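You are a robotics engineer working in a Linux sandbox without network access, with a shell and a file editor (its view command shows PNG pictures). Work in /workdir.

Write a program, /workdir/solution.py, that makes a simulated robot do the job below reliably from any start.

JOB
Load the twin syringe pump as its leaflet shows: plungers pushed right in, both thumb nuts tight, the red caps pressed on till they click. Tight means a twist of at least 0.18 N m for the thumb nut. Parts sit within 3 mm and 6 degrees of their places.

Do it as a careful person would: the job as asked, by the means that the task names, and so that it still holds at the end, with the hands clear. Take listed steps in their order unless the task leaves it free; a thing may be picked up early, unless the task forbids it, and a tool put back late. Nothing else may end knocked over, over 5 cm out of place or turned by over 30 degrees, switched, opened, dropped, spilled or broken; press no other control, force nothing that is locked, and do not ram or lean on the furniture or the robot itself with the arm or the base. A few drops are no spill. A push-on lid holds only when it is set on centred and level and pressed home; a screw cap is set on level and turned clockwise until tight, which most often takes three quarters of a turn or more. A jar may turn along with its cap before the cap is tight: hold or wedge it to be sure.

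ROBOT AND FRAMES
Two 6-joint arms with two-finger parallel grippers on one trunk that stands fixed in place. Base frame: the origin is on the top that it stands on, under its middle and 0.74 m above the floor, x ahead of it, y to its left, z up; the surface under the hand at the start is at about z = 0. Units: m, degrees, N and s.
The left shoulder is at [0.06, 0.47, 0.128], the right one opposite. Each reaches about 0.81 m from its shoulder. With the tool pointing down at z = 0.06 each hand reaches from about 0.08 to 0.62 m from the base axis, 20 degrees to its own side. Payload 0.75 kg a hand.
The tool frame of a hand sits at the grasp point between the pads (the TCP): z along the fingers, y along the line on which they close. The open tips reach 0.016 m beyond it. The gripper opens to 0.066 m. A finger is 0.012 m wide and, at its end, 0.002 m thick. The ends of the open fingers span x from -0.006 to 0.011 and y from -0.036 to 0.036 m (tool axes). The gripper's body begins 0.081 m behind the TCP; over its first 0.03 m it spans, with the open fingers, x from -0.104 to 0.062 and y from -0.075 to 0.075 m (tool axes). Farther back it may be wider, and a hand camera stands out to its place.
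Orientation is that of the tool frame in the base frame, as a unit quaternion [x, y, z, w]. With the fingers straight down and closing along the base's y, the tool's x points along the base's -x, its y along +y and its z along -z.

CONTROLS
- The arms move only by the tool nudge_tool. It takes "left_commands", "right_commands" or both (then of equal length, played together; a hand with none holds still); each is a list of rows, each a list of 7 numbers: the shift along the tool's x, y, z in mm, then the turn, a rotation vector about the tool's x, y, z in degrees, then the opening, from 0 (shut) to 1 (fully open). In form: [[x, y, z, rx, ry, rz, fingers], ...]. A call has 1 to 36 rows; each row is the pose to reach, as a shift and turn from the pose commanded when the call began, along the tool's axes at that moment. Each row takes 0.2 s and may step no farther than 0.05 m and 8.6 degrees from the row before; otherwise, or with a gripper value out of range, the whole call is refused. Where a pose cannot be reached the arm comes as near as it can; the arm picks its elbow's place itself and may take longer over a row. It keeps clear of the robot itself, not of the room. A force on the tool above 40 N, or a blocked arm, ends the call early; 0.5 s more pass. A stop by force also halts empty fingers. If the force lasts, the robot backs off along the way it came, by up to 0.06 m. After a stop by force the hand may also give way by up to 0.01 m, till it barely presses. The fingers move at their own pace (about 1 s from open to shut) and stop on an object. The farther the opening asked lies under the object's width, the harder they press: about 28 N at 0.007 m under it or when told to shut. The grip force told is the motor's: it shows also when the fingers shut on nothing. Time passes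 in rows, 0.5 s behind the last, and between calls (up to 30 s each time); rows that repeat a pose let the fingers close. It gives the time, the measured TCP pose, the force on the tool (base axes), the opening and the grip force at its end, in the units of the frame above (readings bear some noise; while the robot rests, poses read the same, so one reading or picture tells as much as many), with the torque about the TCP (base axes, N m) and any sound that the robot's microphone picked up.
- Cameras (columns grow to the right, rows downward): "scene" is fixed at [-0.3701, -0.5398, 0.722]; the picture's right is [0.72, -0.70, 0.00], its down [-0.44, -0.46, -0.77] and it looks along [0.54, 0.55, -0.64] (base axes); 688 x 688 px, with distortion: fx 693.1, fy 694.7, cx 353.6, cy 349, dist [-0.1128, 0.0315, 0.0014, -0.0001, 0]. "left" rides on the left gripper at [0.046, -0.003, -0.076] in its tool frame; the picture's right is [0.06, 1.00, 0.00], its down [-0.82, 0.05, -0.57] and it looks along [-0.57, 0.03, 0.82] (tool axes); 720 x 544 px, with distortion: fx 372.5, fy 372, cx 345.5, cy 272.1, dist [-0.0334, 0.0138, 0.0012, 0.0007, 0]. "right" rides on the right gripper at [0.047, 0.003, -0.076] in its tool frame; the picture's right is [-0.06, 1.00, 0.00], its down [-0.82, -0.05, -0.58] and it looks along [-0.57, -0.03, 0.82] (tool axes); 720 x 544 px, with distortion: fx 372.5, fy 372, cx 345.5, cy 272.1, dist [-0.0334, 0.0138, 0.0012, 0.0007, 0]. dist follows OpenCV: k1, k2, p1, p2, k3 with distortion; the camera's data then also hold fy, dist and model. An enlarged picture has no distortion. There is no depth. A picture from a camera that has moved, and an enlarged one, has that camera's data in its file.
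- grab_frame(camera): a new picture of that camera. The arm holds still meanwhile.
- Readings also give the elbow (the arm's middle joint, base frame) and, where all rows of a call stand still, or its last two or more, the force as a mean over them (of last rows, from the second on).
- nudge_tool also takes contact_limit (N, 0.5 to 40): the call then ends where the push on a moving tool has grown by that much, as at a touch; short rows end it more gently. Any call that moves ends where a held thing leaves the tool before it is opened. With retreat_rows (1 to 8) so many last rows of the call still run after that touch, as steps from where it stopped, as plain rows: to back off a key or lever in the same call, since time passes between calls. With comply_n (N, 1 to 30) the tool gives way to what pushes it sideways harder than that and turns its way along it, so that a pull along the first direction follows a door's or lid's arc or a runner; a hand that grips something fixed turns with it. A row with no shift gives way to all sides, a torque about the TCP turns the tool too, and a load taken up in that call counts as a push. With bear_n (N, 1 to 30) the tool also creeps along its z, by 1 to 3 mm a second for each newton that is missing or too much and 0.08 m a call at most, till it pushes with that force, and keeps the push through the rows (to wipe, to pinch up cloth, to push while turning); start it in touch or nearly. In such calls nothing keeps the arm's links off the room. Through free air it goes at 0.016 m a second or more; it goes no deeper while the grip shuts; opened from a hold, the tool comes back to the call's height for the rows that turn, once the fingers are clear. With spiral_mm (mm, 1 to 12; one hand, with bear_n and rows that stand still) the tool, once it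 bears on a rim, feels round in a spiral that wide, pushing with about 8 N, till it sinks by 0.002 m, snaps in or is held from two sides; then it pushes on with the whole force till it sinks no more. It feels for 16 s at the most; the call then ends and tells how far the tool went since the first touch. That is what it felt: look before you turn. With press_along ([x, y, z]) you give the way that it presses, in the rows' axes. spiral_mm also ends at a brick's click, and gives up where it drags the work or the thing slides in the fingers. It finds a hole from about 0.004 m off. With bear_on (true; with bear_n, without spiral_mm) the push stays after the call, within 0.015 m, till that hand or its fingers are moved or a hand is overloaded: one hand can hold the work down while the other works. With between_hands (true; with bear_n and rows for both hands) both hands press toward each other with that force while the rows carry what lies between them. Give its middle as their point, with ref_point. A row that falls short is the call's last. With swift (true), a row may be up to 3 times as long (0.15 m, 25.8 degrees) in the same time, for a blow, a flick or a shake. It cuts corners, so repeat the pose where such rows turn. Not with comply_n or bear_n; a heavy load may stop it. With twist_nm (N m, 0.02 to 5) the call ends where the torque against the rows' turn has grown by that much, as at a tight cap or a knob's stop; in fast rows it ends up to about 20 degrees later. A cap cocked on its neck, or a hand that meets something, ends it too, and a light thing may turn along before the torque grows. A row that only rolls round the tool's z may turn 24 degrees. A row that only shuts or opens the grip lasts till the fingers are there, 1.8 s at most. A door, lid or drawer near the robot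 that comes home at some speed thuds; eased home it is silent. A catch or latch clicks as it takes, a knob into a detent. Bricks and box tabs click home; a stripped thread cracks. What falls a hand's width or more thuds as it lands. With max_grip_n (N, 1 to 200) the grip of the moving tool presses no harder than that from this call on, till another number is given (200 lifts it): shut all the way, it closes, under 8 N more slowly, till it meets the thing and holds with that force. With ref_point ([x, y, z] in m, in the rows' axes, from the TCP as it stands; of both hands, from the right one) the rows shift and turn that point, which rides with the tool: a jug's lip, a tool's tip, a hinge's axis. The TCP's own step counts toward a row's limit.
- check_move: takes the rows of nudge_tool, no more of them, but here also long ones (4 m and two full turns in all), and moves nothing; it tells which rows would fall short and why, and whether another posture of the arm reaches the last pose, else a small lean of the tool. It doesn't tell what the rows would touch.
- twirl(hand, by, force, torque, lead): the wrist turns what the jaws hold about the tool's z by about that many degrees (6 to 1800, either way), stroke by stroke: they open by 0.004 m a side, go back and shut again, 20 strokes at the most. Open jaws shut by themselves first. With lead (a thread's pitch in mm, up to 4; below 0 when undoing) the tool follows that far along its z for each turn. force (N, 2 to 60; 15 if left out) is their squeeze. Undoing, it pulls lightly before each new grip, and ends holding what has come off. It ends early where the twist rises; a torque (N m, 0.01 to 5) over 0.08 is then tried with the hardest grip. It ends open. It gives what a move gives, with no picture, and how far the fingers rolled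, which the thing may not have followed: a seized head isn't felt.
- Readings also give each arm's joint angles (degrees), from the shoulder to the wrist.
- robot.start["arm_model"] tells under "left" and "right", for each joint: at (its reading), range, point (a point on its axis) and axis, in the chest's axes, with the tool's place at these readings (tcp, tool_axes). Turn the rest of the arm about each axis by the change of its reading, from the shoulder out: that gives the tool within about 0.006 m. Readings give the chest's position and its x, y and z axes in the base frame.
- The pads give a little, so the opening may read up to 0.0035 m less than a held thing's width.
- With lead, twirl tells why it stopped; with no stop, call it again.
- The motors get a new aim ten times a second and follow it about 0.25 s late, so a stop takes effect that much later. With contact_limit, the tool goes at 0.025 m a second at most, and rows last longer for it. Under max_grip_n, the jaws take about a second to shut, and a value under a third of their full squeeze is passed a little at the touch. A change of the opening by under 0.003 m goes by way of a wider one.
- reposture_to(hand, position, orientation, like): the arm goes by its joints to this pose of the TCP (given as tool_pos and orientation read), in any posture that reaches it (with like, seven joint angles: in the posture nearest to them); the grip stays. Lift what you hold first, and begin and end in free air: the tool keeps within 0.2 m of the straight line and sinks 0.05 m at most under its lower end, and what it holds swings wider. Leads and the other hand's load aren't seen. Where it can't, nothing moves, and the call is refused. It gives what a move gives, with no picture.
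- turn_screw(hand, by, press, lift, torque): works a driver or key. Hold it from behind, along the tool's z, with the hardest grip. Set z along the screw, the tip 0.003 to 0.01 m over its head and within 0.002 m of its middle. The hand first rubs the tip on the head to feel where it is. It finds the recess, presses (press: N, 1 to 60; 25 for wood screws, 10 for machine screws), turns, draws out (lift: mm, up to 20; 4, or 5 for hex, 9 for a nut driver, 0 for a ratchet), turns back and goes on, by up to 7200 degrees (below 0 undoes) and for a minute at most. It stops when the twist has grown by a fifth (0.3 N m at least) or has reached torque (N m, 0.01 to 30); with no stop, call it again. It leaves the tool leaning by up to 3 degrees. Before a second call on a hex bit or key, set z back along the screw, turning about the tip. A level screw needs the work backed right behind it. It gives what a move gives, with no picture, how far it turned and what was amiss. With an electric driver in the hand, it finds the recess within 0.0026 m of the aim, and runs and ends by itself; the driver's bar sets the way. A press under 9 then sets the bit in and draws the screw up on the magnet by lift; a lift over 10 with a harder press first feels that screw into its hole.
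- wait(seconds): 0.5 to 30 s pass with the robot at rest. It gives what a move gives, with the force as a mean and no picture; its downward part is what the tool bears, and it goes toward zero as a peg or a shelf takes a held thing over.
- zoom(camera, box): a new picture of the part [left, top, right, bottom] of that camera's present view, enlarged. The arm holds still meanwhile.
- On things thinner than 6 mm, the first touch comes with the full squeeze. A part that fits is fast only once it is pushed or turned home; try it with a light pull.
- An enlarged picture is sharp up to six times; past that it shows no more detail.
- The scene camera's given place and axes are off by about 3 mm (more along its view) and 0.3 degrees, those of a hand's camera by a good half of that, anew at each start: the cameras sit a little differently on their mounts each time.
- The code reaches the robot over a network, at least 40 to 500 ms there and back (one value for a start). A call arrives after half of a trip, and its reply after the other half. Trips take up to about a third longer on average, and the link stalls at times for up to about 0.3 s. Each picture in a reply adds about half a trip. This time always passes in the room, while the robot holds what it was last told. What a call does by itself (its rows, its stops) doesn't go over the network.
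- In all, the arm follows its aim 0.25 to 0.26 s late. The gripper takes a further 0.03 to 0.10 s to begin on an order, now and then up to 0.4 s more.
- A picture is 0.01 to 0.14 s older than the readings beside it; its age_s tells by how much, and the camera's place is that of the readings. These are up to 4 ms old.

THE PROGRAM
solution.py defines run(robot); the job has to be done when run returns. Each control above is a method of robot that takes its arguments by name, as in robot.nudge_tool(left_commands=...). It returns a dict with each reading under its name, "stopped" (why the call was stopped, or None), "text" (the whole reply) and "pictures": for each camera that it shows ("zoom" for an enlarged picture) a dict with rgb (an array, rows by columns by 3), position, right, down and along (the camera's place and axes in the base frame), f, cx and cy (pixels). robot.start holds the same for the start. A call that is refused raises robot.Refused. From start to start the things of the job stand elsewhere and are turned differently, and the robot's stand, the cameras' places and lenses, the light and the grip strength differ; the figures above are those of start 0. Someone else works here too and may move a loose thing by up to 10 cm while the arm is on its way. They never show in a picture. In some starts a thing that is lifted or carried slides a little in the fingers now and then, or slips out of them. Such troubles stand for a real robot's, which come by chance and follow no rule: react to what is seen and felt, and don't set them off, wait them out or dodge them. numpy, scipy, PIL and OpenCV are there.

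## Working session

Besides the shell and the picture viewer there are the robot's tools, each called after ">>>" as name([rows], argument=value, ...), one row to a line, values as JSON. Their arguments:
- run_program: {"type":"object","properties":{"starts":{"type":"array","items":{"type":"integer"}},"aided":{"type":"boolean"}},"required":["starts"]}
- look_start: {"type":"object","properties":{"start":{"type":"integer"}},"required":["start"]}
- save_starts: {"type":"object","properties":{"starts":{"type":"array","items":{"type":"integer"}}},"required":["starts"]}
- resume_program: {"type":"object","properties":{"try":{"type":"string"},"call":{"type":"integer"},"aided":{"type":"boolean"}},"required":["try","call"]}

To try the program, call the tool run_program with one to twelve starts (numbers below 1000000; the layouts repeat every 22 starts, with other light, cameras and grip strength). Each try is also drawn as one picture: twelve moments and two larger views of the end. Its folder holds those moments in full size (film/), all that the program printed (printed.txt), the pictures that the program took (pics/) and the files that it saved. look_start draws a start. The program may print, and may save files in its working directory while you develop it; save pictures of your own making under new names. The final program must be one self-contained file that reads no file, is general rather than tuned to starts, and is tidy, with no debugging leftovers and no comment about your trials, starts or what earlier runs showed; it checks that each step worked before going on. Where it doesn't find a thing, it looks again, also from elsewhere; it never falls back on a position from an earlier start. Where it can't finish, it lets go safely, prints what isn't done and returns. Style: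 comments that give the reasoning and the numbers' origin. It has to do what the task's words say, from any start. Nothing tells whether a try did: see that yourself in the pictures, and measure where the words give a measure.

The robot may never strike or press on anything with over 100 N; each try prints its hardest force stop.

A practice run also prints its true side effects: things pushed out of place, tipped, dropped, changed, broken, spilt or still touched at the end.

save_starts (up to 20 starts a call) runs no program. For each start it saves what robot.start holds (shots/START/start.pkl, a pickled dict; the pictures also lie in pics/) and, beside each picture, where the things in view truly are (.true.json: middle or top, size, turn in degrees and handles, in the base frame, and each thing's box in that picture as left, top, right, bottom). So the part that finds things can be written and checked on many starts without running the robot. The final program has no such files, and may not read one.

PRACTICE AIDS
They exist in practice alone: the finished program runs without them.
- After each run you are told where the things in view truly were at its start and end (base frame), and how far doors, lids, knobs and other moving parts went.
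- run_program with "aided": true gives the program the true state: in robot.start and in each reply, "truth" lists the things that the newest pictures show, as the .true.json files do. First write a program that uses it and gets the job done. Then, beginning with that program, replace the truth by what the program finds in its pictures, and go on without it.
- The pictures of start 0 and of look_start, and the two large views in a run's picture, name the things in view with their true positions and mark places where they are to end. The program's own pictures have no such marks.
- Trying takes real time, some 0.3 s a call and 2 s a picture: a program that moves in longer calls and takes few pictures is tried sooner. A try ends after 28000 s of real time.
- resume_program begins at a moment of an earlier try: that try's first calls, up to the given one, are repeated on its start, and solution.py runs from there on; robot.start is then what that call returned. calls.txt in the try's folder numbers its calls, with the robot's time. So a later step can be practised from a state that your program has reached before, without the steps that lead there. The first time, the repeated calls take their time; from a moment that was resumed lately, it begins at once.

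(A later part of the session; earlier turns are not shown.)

```bash
cd /workdir; cat src/70_job*
```

```text
# ----------------------------------------------------------------------------------------------
# The job, in the leaflet's order.
# ----------------------------------------------------------------------------------------------

class Seat:
    """A part's place on the pump, in mm in the pump's frame, and how the part gets there.

    It goes in along `way`, led by its point `nose`. At `gap` short of the place it is still 3 to
    4 mm clear of everything. It has to be aimed to within `fit`, may be pushed with `force` (N),
    and is home when it is seen less than `slack` short: caught on anything, it would be more.
    """

    def __init__(self, shape, place, way, gap, fit, slack, force=10, nose=(0, 0, 0)):
        self.shape, self.pose, self.way, self.force = shape, shift(np.array(place) * MM), way, force
        self.gap, self.fit, self.slack, self.nose = gap * MM, fit * MM, slack * MM, np.array(nose) * MM


# A nut drops over its stud's pilot to a height of 100 mm, and is tight 6 mm further down.
NUT_TRAVEL = 5.8 * MM
# N m: the 0.18 that is asked, a fifth more for the wrist's gears, and three times a mean reading's
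# scatter. A weak grip slips before that; then two strokes that reach the first two terms will do.
TIGHT_TWIST, SLIP_TWIST = 0.27, 0.22
SEATS = ([Seat(BARREL, (x, -5.5, 75), -Z, 12, 1, 2.5) for x in (-34, 34)]
         + [Seat(BAR, (0, 12, 85.2), -Z, 24, 1.3, 3), Seat(NUT, (0, 12, 100), -Z, 9, 0.9, 2)]
         + [Seat(PLUNGER, (x, -49.5, 75.3), Y, 89, 0.9, 1.5, 5, (0, 125, 0)) for x in (-34, 34)]
         + [Seat(YOKE, (0, -66.2, 59.2), -Z, 50, 1.2, 3), Seat(NUT, (0, -66.2, 100), -Z, 9, 0.9, 2)]
         + [Seat(CAP, (x, 86, 75), -Y, 11, 1, 2, 7) for x in (-34, 34)])


class Job(Hands):
    def __init__(self, robot):
        super().__init__(robot)
        self.surveyed, self.done = False, []
        self.troubled, self.troubles = None, collections.Counter()
        # A picture that shows next to nothing can leave a fit without a solution: that is a ValueError.
        self.setbacks = (Trouble, robot.Refused, ValueError)

    def goal(self, seat, short=0.0):
        return self.world.pump.pose() @ shift(-seat.way * short) @ seat.pose

    def approach(self, seat):
        """Shifts from a seat at which the hand has to be free: on its way in, and up from there."""
        way = self.world.pump.pose()[:3, :3] @ seat.way
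        return [-way * short for short in (0, seat.gap / 2, seat.gap + 0.03)] + [0.03 * Z]

    def offset(self, part, seat):
        """How far a part's middle is short of its place, and how far to the side of it."""
        offset = apply(inv(self.goal(seat)), part.middle()) - part.shape.middle
        return -offset @ seat.way, np.linalg.norm(np.cross(offset, seat.way))

    def engaged(self, part, seat):
        """Whether a part is on its way into a seat, so that it can only go in or out along it."""
        short, aside = self.offset(part, seat)
        return -0.01 < short < seat.gap - 3 * MM and aside < 5 * MM

    def stance(self, arm, seat, twins):
        """The twin of the held part with which the hand is best placed at the seat."""
        part = arm.load
        tools = self.goal(seat) @ twins @ inv(part.local)
        cost = stances(arm, Room(self.world, part), tools, arm.width + 0.002, self.approach(seat))
        if not np.isfinite(cost.min()):
            raise Trouble(f'the {part.name} sits in the hand so that it cannot go to its place')
        return twins[cost.argmin()]

    def aim(self, arm, seat, twin, landmarks):
        """Brings the held part to the mouth of its seat, by looks and moves."""
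        part, nose = arm.load, apply(inv(twin), seat.nose)
        way = self.goal(seat)[:3, :3] @ seat.way
        # A run-up in one direction takes the play out of the joints.
        for extra, within in [(20, 5 * MM), (9, 3 * MM)] + [(0, 0.85 * seat.fit)] * 5:
            def goal():
                return self.goal(seat, seat.gap + extra * MM) @ twin @ inv(part.local)
            arm.settle(goal(), within, apply(part.local, nose), way)
            # The fingers hide much of the pump: one poor picture of it is no reason to give up.
            if not self.see(arm, part, *landmarks) and extra < 20:
                self.check(arm, part, *landmarks)
            self.stance(arm, seat, twin[None])
            miss = arm.miss(goal(), apply(part.local, nose), way)
            say('align', miss / MM, step_between(goal(), arm.pose())[3:] * 57.3)
            if not extra and np.linalg.norm(miss) < seat.fit and apart(goal(), arm.pose())[1] < 1.5:
                return

    def drive(self, arm, seat, twin, landmarks):
        """Pushes the held part on into its seat, while that gains ground. True if it is home."""
        part, way = arm.load, self.goal(seat)[:3, :3] @ seat.way
        short = self.offset(part, seat)[0]
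        # The first stretch goes straight on as it was aimed; after that the seat guides the part.
        past = 4 * MM if seat.way[1] else 1 * MM  # what goes in downward needs no pressing
        goal = shift(way * min(short + past, 0.06)) @ arm.pose()
        while True:
            before, arm.sounds = short, []
            arm.push(goal, way, seat.force, apply(part.local @ inv(twin), seat.nose))
            if arm.sounds[-1:] == ['snap']:
                return True
            self.check(arm, part, *landmarks)
            short, aside = self.offset(part, seat)
            say('  == pushed short %.1f aside %.1f' % (short / MM, aside / MM))
            if short < seat.slack and aside < 4 * MM and seat.shape is not CAP:
                return True
            if before - short < 2 * MM:
                return False
            goal = self.goal(seat, -4 * MM) @ twin @ inv(part.local)

    def insert(self, arm, seat):
        """Brings the held part into its seat; where it catches, it is drawn back and aimed anew."""
        part, way = arm.load, self.goal(seat)[:3, :3] @ seat.way
        # Plungers and caps go onto a barrel, which has some play in its saddles.
        landmarks = [self.world.pump] + [barrel for barrel in self.world.known(BARREL)
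                                         if seat.way[1] and self.offset(barrel, seat)[1] < 0.01]
        twin = self.stance(arm, seat, part.shape.twins)
        if not self.engaged(part, seat):
            self.go(arm, self.goal(seat, seat.gap + 0.035) @ twin @ inv(part.local))
        for _ in range(4):
            home = False
            try:
                if not self.engaged(part, seat):
                    self.aim(arm, seat, twin, landmarks)
                home = self.drive(arm, seat, twin, landmarks)
                if home:
                    return
            finally:
                if not home and arm.holding():
                    back = seat.gap + 0.03 - self.offset(part, seat)[0]
                    arm.travel(arm.line(shift(-way * back) @ arm.pose(), 5 * MM))
        raise Trouble(f'the {part.name} does not go into its place')

    def stroke(self, arm, stride, friction):
        """Turns a gripped nut till the wrist's range ends, the nut is tight or the pads slip round it.
        Gives the highest twist that three readings in a row bear out."""
        twists, borne_out, step, anchor = [0, 0], 0, 5, arm.pose()
        while arm.angles[5] < 150 and borne_out < TIGHT_TWIST:
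            twists.append(arm.roll(min(step, 156 - arm.angles[5])) - friction)
            borne_out, level = max(borne_out, np.mean(twists[-3:])), max(twists[-2:])
            if level < 0.1:
                step, anchor = stride, arm.pose()
            else:
                step = np.clip((TIGHT_TWIST - level) / 0.012, 2, 15)
            if apart(anchor, arm.pose())[0] > 2 * MM or arm.opening < arm.width - 4 * MM:  # slipping pads walk off
                break
        say(friction, np.round(twists, 2).tolist())
        return borne_out

    def tighten(self, arm, nut, seat):
        """Screws a nut down its stud in strokes of the wrist, taking a new grip for each."""
        running, reached = [], [0, 0]
        for _ in range(14):
            arm.roll(-158 - arm.angles[5])
            running += [arm.roll(3) for _ in range(1 if running else 3)]
            nut.loosen(spread([0.1, 0.1, 1], 0.1))
            self.check(arm, nut, self.world.pump)
            height, tool = self.offset(nut, seat)[0], arm.pose()
            say('stroke', height * 1e3, self.offset(nut, seat)[1] * 1e3)
            upright = frame(turn_onto(tool[:3, 2], -Z) @ tool[:3, :3], self.goal(seat, height + 0.02)[:3, 3])
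            if np.linalg.norm(arm.miss(upright, 0.012 * Z, Z)) > 6 * MM:
                raise Trouble('the fingers have slid off the thumb nut')
            arm.settle(upright, 1 * MM, 0.012 * Z, Z)
            arm.grip(0)
            # At the end the twist can rise by 0.3 N m in 18 degrees, so the last two turns go in short steps.
            stride = 156 if height > 2.3 * MM - NUT_TRAVEL and max(reached) < 0.1 else 15
            reached = sorted([*reached, self.stroke(arm, stride, np.mean(running))])
            arm.grip(arm.width + LOOSE)
            if reached[-1] >= TIGHT_TWIST or reached[-2] >= SLIP_TWIST:
                return
        raise Trouble('the thumb nut does not get tight')

    def install(self, part, seat):
        pump, goal, approach = self.world.pump, self.goal(seat), self.approach(seat)
        if self.engaged(part, seat):
            hold, _ = plan(self.world, part, goal, approach, movable=False)
            if hold is None:
                raise Trouble(f'no hand can get at the {part.name} in its place')
            arm = hold.arm
            # A nut may be on its thread already: it must not be pulled at.
            (self.reach if seat.shape is NUT else self.pick)(part, hold)
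        else:
            arm = self.fetch(part, goal, approach)
        if arm.load:
            self.insert(arm, seat)
            self.let_go(arm)
        part.put(part.pose(), spread(1.5, 2), pump)
        if seat.shape is NUT:
            self.tighten(arm, part, seat)
        self.withdraw(arm)
        self.check(arm, part, pump)
        short, aside = self.offset(part, seat)
        say('  == released', part.name, short * 1e3, aside * 1e3, arm.sounds)
        short += NUT_TRAVEL * (seat.shape is NUT)
        if seat.shape is CAP and arm.sounds[-1:] != ['snap']:
            raise Trouble('the cap has popped off its catch again')
        if short > seat.slack + 0.5 * MM or aside > 3.5 * MM:
            raise Trouble(f'the {part.name} is {np.hypot(short, aside) / MM:.0f} mm off its place')

    def choose(self, seat):
        """The part for a seat: one that is in it already, else the least troubled, else the nearest.

        A part that has strayed gets a second try at once: the fuller the pump, the less room there is beside it.
        """
        def rank(part):
            rounds, second_try = divmod(self.troubles[part], 2)
            if not part.found:
                return True, rounds, -second_try, 1
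            return (not self.engaged(part, seat), rounds, -second_try,
                    np.linalg.norm(part.middle() - self.goal(seat)[:3, 3]))
        return min((part for part in self.world.things if part.shape is seat.shape and part not in self.done), key=rank)

    def review(self, part):
        """Looks at things anew after trouble with a part. Till the bar is on, the barrels lie loose."""
        loose = self.done[:] if len(self.done) < 3 else []
        self.recover()
        self.relocate(part, self.goal(SEATS[len(self.done)]))  # it may have dropped into its seat
        if loose:
            self.locate(loose)
        for barrel, seat in zip(loose, SEATS):
            if np.abs(self.offset(barrel, seat)).max() > 4 * MM:
                self.done = self.done[:SEATS.index(seat)]
            else:
                barrel.put(barrel.pose(), spread(1.5, 2), self.world.pump)

    def step(self):
        """Fills the next seat. After trouble it looks at things anew, and may go on with a like part."""
        part = self.troubled
        try:
            if not self.surveyed:
                self.survey()
                self.surveyed = True
            if part:
                self.review(part)
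            seat = SEATS[len(self.done)]
            part = self.choose(seat)
            if not part.found:
                self.locate([part])
            self.install(part, seat)
            self.done.append(part)
            self.troubled = None
        except self.setbacks as trouble:
            say('TROUBLE', trouble, '' if isinstance(trouble, Trouble) else __import__('traceback').format_exc())
            self.troubles[part] += 1
            if self.troubles[part] > 7:
                raise
            print(f'trying again: {trouble}')
            self.troubled = part

    def work(self):
        try:
            while len(self.done) < len(SEATS):
                self.step()
        except self.setbacks as trouble:
            print(f'giving up: {trouble}')

    def finish(self):
        for arm in self.world.arms:
            try:
                self.free(arm)
                self.park(arm)
            except self.setbacks as trouble:
                print(f'the {arm.name} hand is not clear: {trouble}')


def run(robot):
    job = Job(robot)
    job.work()
    job.finish()
    for seat in SEATS[len(job.done):]:
        print(f'not done: {seat.shape.name}')
```

```bash
cd /workdir; cat src/45_world* src/55_find*
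```

```text
# ----------------------------------------------------------------------------------------------
# The world: the things of the job, and looking at them.
# ----------------------------------------------------------------------------------------------

def slump(shape, pose, floor, most):
    """How far a part's middle rises, and it tips about x and y (rad, up to `most`), as it comes to rest."""
    points = apply(pose, probes(shape.solids, 0.004))
    x, y, _ = (points - apply(pose, shape.middle)).T
    rise, *tilt = linprog([1, 0, 0], np.c_[-np.ones(len(x)), -y, x], points[:, 2] - floor(points),
                          bounds=[(None, None), (-most, most), (-most, most)]).x
    axis = (pose[:3, :3] @ shape.axis)[:2]
    return np.r_[rise, tilt - axis * (tilt @ axis)]


class World:
    def __init__(self, robot):
        self.robot, self.belief = robot, Belief()
        self.arms = [Arm(robot, self.belief, name) for name in ('left', 'right')]
        self.scene = Body(self.belief, 'scene')
        self.scene.put(Picture(robot.start['pictures']['scene']).given, spread([3, 3, 5], 0.3))
        self.things = [Body(self.belief, shape.name, shape) for shape in
                       FIXTURES + (BARREL, BARREL, PLUNGER, PLUNGER, BAR, YOKE, CAP, CAP, NUT, NUT)]
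        self.pump, self.board = self.landmarks = self.things[:2]
        self.mat_end = -1.0  # its y, once the pump is found
        self.decoys = []  # places at which a closer look did not bear a find out

    def known(self, *shapes):
        return [thing for thing in self.things if thing.found and (not shapes or thing.shape in shapes)]

    def window(self, eye, points, closest):
        """The part of a camera's view that takes in these points, at most so much enlarged."""
        lens = self.robot.start['pictures'][eye.name]
        size = np.array(np.shape(lens['rgb'])[1::-1], float)
        if points is None:
            return [0, 0, *map(int, size)]
        seen = apply(inv(eye.pose()), points)
        flat = np.clip(seen[:, :2] / np.maximum(seen[:, 2:], 0.01), -1, 1)
        flat *= 1 + lens['dist'][0] * (flat ** 2).sum(1, keepdims=True)
        pixels = np.clip(flat * lens['f'] + [lens['cx'], lens['cy']], 0, size)
        low, high = pixels.min(0), pixels.max(0)
        half = size / 2 * np.clip(((high - low + 60) / size).max(), 1 / closest, 1)
        centre = np.clip((low + high) / 2, half, size - half)
        return [int(v) for v in np.r_[centre - half, centre + half]]

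    def picture(self, eye, points=None, closest=2.0):
        reply = self.robot.zoom(camera=eye.name, box=self.window(eye, points, closest))
        picture = Picture(reply['pictures']['zoom'])
        if eye.parent:
            eye.parent.note_picture(picture)
            picture.hide(finger_solids(eye.parent.opening), inv(eye.local), int(picture.f / 70))
        return picture

    def fit(self, picture, eye, things, others=()):
        """A fit of these things; the others only hide them and stand behind them."""
        view = inv(eye.pose())
        bodies = list(things) + [other for other in others if other not in things]
        poses = [view @ body.pose() for body in bodies]
        seen_from = eye.slope()
        slopes = np.array([body.slope() - adjoint(inv(pose)) @ seen_from for body, pose in zip(bodies, poses)])
        gain = self.belief.gain(np.concatenate(slopes[:len(things)]))
        return Fit(picture, [(body.shape.solids, pose) for body, pose in zip(bodies, poses)], slopes @ gain), gain

    def adopt(self, fit, gain, eye, things):
        """Takes a fit into the filter. The second round mends what linearising left over."""
        self.belief.correct(gain @ fit.z)
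        left = [step_between(inv(eye.pose()) @ thing.pose(), pose) for thing, (_, pose) in zip(things, fit.placed())]
        weights = np.tile([1, 1, 1, 0.05, 0.05, 0.05], len(things))
        moves = np.concatenate(fit.moves[:len(things)]) * weights[:, None]
        slack = np.eye(len(fit.z)) * (0.1 * MM) ** 2
        self.belief.correct(gain @ np.linalg.solve(moves.T @ moves + slack, moves.T @ (np.ravel(left) * weights)))
        self.belief.narrow(gain, fit.covariance)

    def match(self, picture, eye, things):
        """Fits these things together; gives those that show where they were expected."""
        view = inv(eye.pose())
        others = [thing for thing in self.known() if picture.takes_in(thing.shape, view @ thing.pose())]
        things = [thing for thing in others if thing in things]
        while things:
            for thing in things:
                thing.loosen(lying(thing.pose(), 0.1, 0.05, 0.03) if thing.shape in FIXTURES else spread(0.2, 0.2))
            fit, gain = self.fit(picture, eye, things, others)
            fit.solve(list(range(len(things))))
            support = np.where(fit.count > 8, fit.support, 0)[:len(things)]
            if support.min() > 0.5:
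                self.adopt(fit, gain, eye, things)
                break
            things.pop(support.argmin())
        for part in (thing for thing in things if thing.shape not in FIXTURES and thing.parent is not self.pump):
            if part.shape is YOKE:
                self.turn_yoke(picture, eye, part, others)
            if part.shape is NUT:
                self.turn_nut(picture, eye, part)
            self.ground(part)
        return things

    def turn_yoke(self, picture, eye, yoke, others):
        """The yoke has the same outline whichever way round it is; the edges within it tell the way."""
        def merit(pose):
            bodies = [yoke] + [other for other in others if other is not yoke]
            fit = Fit(picture, [(body.shape.solids, inv(eye.pose()) @ (pose if body is yoke else body.pose()))
                                for body in bodies],
                      np.array([np.sqrt(spread(1.5, 1.5)) * (body is yoke) for body in bodies]))
            fit.refine([0], (10, 4))
            return fit.net(0)
        turned_round = [yoke.pose() @ YOKE.flip(axis) for axis in (X, Y, Z)]
        gains = np.array([merit(pose) for pose in turned_round]) - merit(yoke.pose())
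        say('   flips', gains)
        if gains.max() > 7:
            yoke.put(turned_round[gains.argmax()], spread(1.5, 2), yoke.parent)

    def turn_nut(self, picture, eye, nut):
        """Across a nut's plain top the brightness varies by a tenth, across its hub's rim by a half."""
        pose = inv(eye.pose()) @ nut.pose()
        squareness = -unit(pose[:3, 3]) @ pose[:3, 2]  # 1 with the top toward the camera, -1 with the hub
        spokes = np.array([np.outer(np.linspace(4.6, 8.7, 10) * MM, rot(Z, a) @ X) for a in range(0, 360, 15)])
        pixels = picture.project(apply(pose, spokes + NUT.middle * (1 + np.sign(squareness))))
        pixels = pixels[picture.shows(pixels).all(1)].astype(np.float32)
        if abs(squareness) > 0.5 and len(pixels) > 8 and picture.f * MM / pose[2, 3] > 1.7:
            brightness = cv2.remap(cv2.blur(picture.channels[..., 0], (3, 3)), pixels, None, cv2.INTER_LINEAR)
            varies = np.percentile(np.ptp(np.log(brightness + 0.02), axis=1), 60)
            say('   hub %.2f %.2f' % (squareness, varies))
            if varies > 0.35 if squareness > 0 else varies < 0.16:
                nut.put(nut.pose() @ NUT.flip(X), spread(2, 2), nut.parent)

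    def ground(self, part):
        """Pictures tell distance and tilt badly, but a part lies as low as what is under it allows."""
        def slope():
            return np.kron(np.eye(2), part.pose()[:3, :3]) @ adjoint(shift(-part.shape.middle)) @ part.slope()
        if part.parent or apply(part.pose(), part.shape.corners)[:, 2].min() > 0.045:  # in a hand, or on the pump
            return
        room = Room(self, part)
        floor = room.floor()
        # At an edge the tilt depends on millimetres; by as much as it does, it is left to the next picture.
        tilts = [slump(part.shape, shift(2 * MM * way) @ part.pose(), floor, 1)[1:] for way in (0 * X, X, -X, Y, -Y)]
        tilt, doubt = np.median(tilts, 0), min(np.ptp(tilts, axis=0).max(), 0.25)
        own = adjoint(frame(part.pose()[:3, :3].T, part.shape.middle))
        part.loosen(own @ spread([0, 0, 10 * doubt], np.degrees([doubt, doubt, 0]) / 2) @ own.T)
        if np.hypot(*tilt) < np.radians(15) + doubt:  # more means that it is wedged, or leans on something
            for row, turn in zip(slope()[3:], tilt):
                self.belief.observe(row, turn, np.radians(1) + doubt)
        gap = room.distance(apply(part.pose(), probes(part.shape.solids, 0.003))).min()
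        say('   ground', part.name, np.degrees(tilt), '%.1f doubt %.0f' % (gap * 1e3, doubt * 57.3), 'up', part.pose()[2, :3] * 57.3)
        self.belief.observe(slope()[2], -gap, (1.5 + 10 * doubt) * MM)

    def look(self, eye, things, points=None, closest=2.0):
        return self.match(self.picture(eye, points, closest), eye, [*things, *self.landmarks])

    def calibrate(self, arm):
        """Finds how a hand camera sits on its mount, from the outlines of the fingers' ends."""
        reply = self.robot.zoom(camera=arm.name, box=self.window(arm.eye, None, 1))
        ends = [solid for k, solid in enumerate(finger_solids(arm.opening)) if k % 3 == 0]
        slope = np.zeros((6, len(self.belief.covariance)))
        slope[:, arm.eye.slot] = -adjoint(arm.eye.local)
        gain = self.belief.gain(slope)
        picture = Picture(reply['pictures']['zoom'])
        rest = [solid for k, solid in enumerate(finger_solids(arm.opening)) if k % 3]
        picture.hide(rest, inv(arm.eye.local), 12)
        fit = Fit(picture, [(ends, inv(arm.eye.local))], (slope @ gain)[None])
        if fit.solve([0], good=0.6) > 0.35:
            self.belief.correct(gain @ fit.z)
            self.belief.narrow(gain, fit.covariance)
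# ----------------------------------------------------------------------------------------------
# Finding: every way in which a thing could lie is scored by colour; edges then confirm the best.
# ----------------------------------------------------------------------------------------------

# The paints that colour alone tells apart, common ones first; the first three are grounds.
TELLING = ('mat', 'board', 'white', 'dark', 'blue', 'red', 'orange', 'green')
SHADES = {'bright': 'white', 'seal': 'white', 'knurled': 'dark'}
LABELS = np.array([TELLING.index(name) if name in TELLING else -1 for name in map(SHADES.get, PAINTS, PAINTS)])


def tint(rgb):
    """Brightness and two colour ratios, as logarithms; the 0.04 keeps the grain of dark parts down."""
    red, green, blue = np.moveaxis(np.log(np.asarray(rgb, np.float32) + 0.04), -1, 0)
    return np.stack([(red + green + blue) / 3, red - green, blue - green], -1)


def paint_labels(picture):
    """The likeliest telling paint of each pixel, the mat being the measure of the light."""
    seen, paints = tint(cv2.blur(picture.rgb, (3, 3)) / 255), tint([PAINTS[name] for name in TELLING])
    mat = (np.abs(seen - paints[0]) < [0.7, 0.11, 0.11]).all(2) & (picture.hidden == 0)
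    if mat.mean() > 0.02:
        seen += paints[0] - np.median(seen[mat], 0)
    # Vivid paints vary more in their ratios than grey ones.
    vivid = 0.07 + 0.2 * np.hypot(*paints[:, 1:].T)
    misfits = [(((seen - paint) / np.float32([0.4, v, v])) ** 2).sum(2) + 3 * np.log(v)
               for paint, v in zip(paints, vivid)]
    labels = np.argmin(misfits, 0)
    # Greys go by brightness alone: against the mat the board is at +0.2, and dark things at -0.25 or less.
    greys = np.array([3, 1, 2])[np.digitize(seen[..., 0] - paints[0, 0], [-0.08, 0.4])]
    return np.where(picture.hidden > 0, -1, np.where(np.isin(labels, [1, 2, 3]), greys, labels))


def swatch(shape, rest):
    """Sample points of a lying shape: within each telling paint, on its underside, and on a ring round it."""
    rng = np.random.default_rng(0)
    cell = np.abs(apply(rest, shape.corners)[:, :2]).max() / 50
    above = Picture(dict(rgb=np.zeros((160, 160, 3)), f=5 / cell, cx=80, cy=80, position=5 * Z,
                         right=X, down=-Y, along=-Z))
    pixels = np.indices((160, 160))[::-1].reshape(2, -1).T
    depth, paint, _ = cast(above, [(shape.solids, inv(above.given) @ rest)], pixels)
    top = np.maximum(5 - depth, 0).reshape(160, 160)
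    points = np.c_[(pixels - 80) * [cell, -cell], np.maximum(top.ravel() - 3 * MM, 0)]
    label = np.where(np.isfinite(depth), LABELS[paint], -1)
    inside = {k: rng.choice(points[label == k], 32) for k in np.unique(label[label >= 0])}
    below = apply(inv(rest), -5 * Z)
    rays = apply(inv(rest), np.concatenate(list(inside.values()))) - below
    reach = np.min([solid.pierce(below, rays)[0] for solid in shape.solids], 0)
    feet = apply(rest, below + rays * np.minimum(reach, 1)[:, None])
    margin = min(int(3 * MM / cell) + 3, 20)
    near, far = (cv2.dilate(top, cv2.getStructuringElement(cv2.MORPH_ELLIPSE, (2 * m + 1,) * 2)).ravel()
                 for m in (margin, margin + 2))
    return inside, feet, rng.choice(np.c_[points[:, :2], far][(far > 0) & (near == 0)], 32)


def laid_out(places, points):
    """Points of a lying shape at each of many places (x, y, z, yaw in rad)."""
    x, y, z, yaw = places.T[..., None].astype(np.float32)
    u, v, w = points.T.astype(np.float32)
    return np.stack([x + np.cos(yaw) * u - np.sin(yaw) * v, y + np.sin(yaw) * u + np.cos(yaw) * v, z + w], -1)


class Finder:
    """Looks for things in one picture."""

    def __init__(self, world, picture, eye):
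        self.world, self.picture, self.eye = world, picture, eye
        self.labels = paint_labels(picture)

    def evidence(self, label):
        """Where the picture shows a paint that no known thing accounts for."""
        shown = self.labels == label
        for thing in self.world.known():
            same = [solid for solid in thing.shape.solids
                    if LABELS[PAINT_INDEX[solid.paint]] == label or thing.shape is LEAFLET]
            shown &= self.picture.silhouette(same, inv(self.eye.pose()) @ thing.pose()) == 0
        return shown

    def sampler(self, mask, blur):
        """A function that reads the mask, blurred by so many metres of the table, at points."""
        view, scale = inv(self.eye.pose()).astype(np.float32), self.picture.f / (1.2 * self.eye.pose()[2, 3])
        width = int(3 * blur * scale) | 3
        image = np.pad(cv2.blur(mask.astype(np.float32), (width, width)), 1)

        def read(points):
            u = np.clip(self.picture.project(apply(view, points)) + 1.5, 0, self.picture.size + 1).astype(int)
            return image[u[..., 1], u[..., 0]]
        return read

    def guesses(self, shape, rest, floor):
        """The best few (score, pose) of a shape that rests in this way on whatever is under it."""
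        rng = np.random.default_rng(0)
        inside, feet, ring = swatch(shape, rest)
        size = np.ptp(apply(rest, shape.corners)[:, :2], axis=0)
        step = np.clip(size.min() / 4, 0.004, 0.016)
        turn = min(2 * step / size.max(), 0.5)
        masks = [self.evidence(k) for k in inside] + [np.isin(self.labels, [k for k in range(3) if k not in inside])]
        if TELLING.index('white') in inside and rest is not shape.rests[0]:  # aslant, it is less lit and looks grey
            masks[0] |= self.evidence(TELLING.index('board'))

        def score(places, blur, every=1):
            *paints, ground = [self.sampler(mask, blur) for mask in masks]
            lift = (floor(laid_out(places, feet[::every])) - feet[::every, 2]).max(1)
            places[:, 2] = 0 if shape in FIXTURES else np.maximum(lift, 0)
            shares = [read(laid_out(places, points[::every])).mean(1) for read, points in zip(paints, inside.values())]
            # Seen aslant, the thing itself may hide a point of the ring or its foot, but not both.
            around = np.maximum(*[ground(laid_out(places, ring[::every] * [1, 1, up])) for up in (0, 1)]).mean(1)
            # One picture leaves the height open, and lying high on something is the less likely.
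            return np.prod(shares, 0) ** (1 / len(shares)) * (0.3 + 0.7 * around) * np.maximum(1 - 4 * places[:, 2], 0)

        # A first sieve: the centre of the shape's rarest paint has to fall near pixels of that paint.
        centre = inside[max(inside)].mean(0)
        grid = np.mgrid[tuple(slice(*ends, step) for ends in TABLE.T)].reshape(2, -1).T
        grid = grid[grid[:, 1] > self.world.mat_end]
        grid = np.c_[grid, centre[2] + floor(grid) * (shape not in FIXTURES)]
        eye = self.eye.pose()[:3, 3]
        grid = grid[np.linalg.norm(grid - eye, axis=1) < 2 * eye[2]]  # farther off, the view is too flat
        promise = self.sampler(masks[-2], max(inside[max(inside)].std(0).max(), step))(grid)
        promise *= 0.1 + self.sampler(masks[-1], size.max() / 1.5)(grid)
        grid = grid[np.argsort(-promise)[:min((promise > 0.002).sum(), 1500)]]
        if not len(grid):
            return []
        yaws = np.arange(0, 2 * np.pi, turn)
        places = np.c_[np.repeat(grid, len(yaws), 0), np.tile(yaws, len(grid))]
        places[:, :2] = laid_out(places, -centre[None])[:, 0, :2]
        places = places[np.argsort(-score(places, step / 2.5, 4))[:2000]]
        for share, count in ((0.4, 24), (0.2, 10), (0.1, 6), (0, 6)):
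            scores, kept = score(places, max(share * step, 1.5 * MM)), []
            order = np.argsort(-scores)
            while len(order) and len(kept) < count:
                kept.append(order[0])
                away = places[order] - places[order[0]]
                order = order[np.hypot(*away[:, :2].T) + np.abs(np.sin(away[:, 3] / 2)) * size.max()
                              > max(3 * step, size.max() / 4)]
            if share:
                places = np.repeat(places[kept], 80, 0)
                places += share * rng.standard_normal(places.shape) * [step, step, 0, turn]
        return [(scores[k], shift(places[k, :3]) @ spin(Z, np.degrees(places[k, 3])) @ rest) for k in kept]

    def tipped(self, shape, pose, floor):
        """The pose into which a part tips where it lies over an edge, kept on its line of sight."""
        for _ in range(4):
            middle, (rise, *tilt) = apply(pose, shape.middle), slump(shape, pose, floor, 0.2)
            sight = middle - self.eye.pose()[:3, 3]
            pose = shift(middle + sight * rise / sight[2]) @ from_twist(np.r_[0, 0, 0, tilt, 0]) @ shift(-middle) @ pose
        return pose

    def likely(self, shape, rests, floor, each):
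        """So many guesses for each rest, the best first. An unusual rest has to show clearly better."""
        guesses = [(score - 0.1 * (rest is not shape.rests[0]), pose) for rest in rests
                   for score, pose in self.guesses(shape, rest, floor)[:each]
                   if all(np.linalg.norm(apply(pose, shape.middle) - decoy) > 0.015 for decoy in self.world.decoys)]
        guesses.sort(key=lambda guess: -guess[0])
        return [guess for guess in guesses if guess[0] > max(0.2, 0.6 * guesses[0][0])]

    def find(self, thing, hints=()):
        """Gives a lost thing the pose that this picture bears out best, if any does.

        `hints` are poses that compete with those which the colours suggest.
        """
        shape, floor = thing.shape, Room(self.world).floor()
        close = self.eye.parent is not None  # only a hand's camera is near enough to tell a fallen part's pose
        guesses = self.likely(shape, shape.rests if close else shape.rests[:1], floor, 6)[:6]
        # The pump and the board stand level, the leaflet as nearly as it is known; parts may lie on an edge.
        sink, rock = {PUMP: (.2, .05), BOARD: (.2, .05), LEAFLET: (1.5, .5)}.get(shape, (6, 5))
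        doubt = spread([60, 60, sink], [rock, rock, 15])
        best, likeliest = None, max(guesses[0][0] if guesses else 0, 0.35)
        for colour, pose in guesses[:4] if shape not in FIXTURES else ():
            tipped = self.tipped(shape, pose, floor)
            if apart(pose, tipped)[1] > 6:
                guesses.append((colour - 0.05, tipped))
        if close:  # slants are rare, so they count for less
            guesses += [(0.7 * colour, pose) for colour, pose in self.likely(shape, shape.wedges, floor, 3)[:10]]
        for colour, pose in guesses + [(likeliest, hint) for hint in hints]:
            own = adjoint(frame(pose[:3, :3].T, shape.middle))
            thing.put(pose, own @ doubt @ own.T)
            fit, gain = self.world.fit(self.picture, self.eye, [thing], self.world.known())
            fit.refine([0])
            merit = fit.net(0) * (1 + 2 * colour)
            say('   guess', thing.name, 'colour %.2f support %.2f/%d' % (colour, fit.support[0], fit.count[0]), thing.middle() * 1e3, '%.0f' % heading(pose[:3, 0]), 'up', pose[2, :3] * 57.3)
            # Clutter can pass for a thing by its colours or by its edges, but hardly by both.
            credible = fit.support[0] > max(0.55, 1 - colour) and fit.count[0] > 8
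            if credible and (best is None or merit > best[0]):
                best = merit, pose, own @ doubt @ own.T, fit, gain
        thing.lose()
        if best:
            thing.put(*best[1:3])
            self.world.adopt(*best[3:], self.eye, [thing])
            if shape not in FIXTURES:
                self.world.ground(thing)
        return thing.found
```

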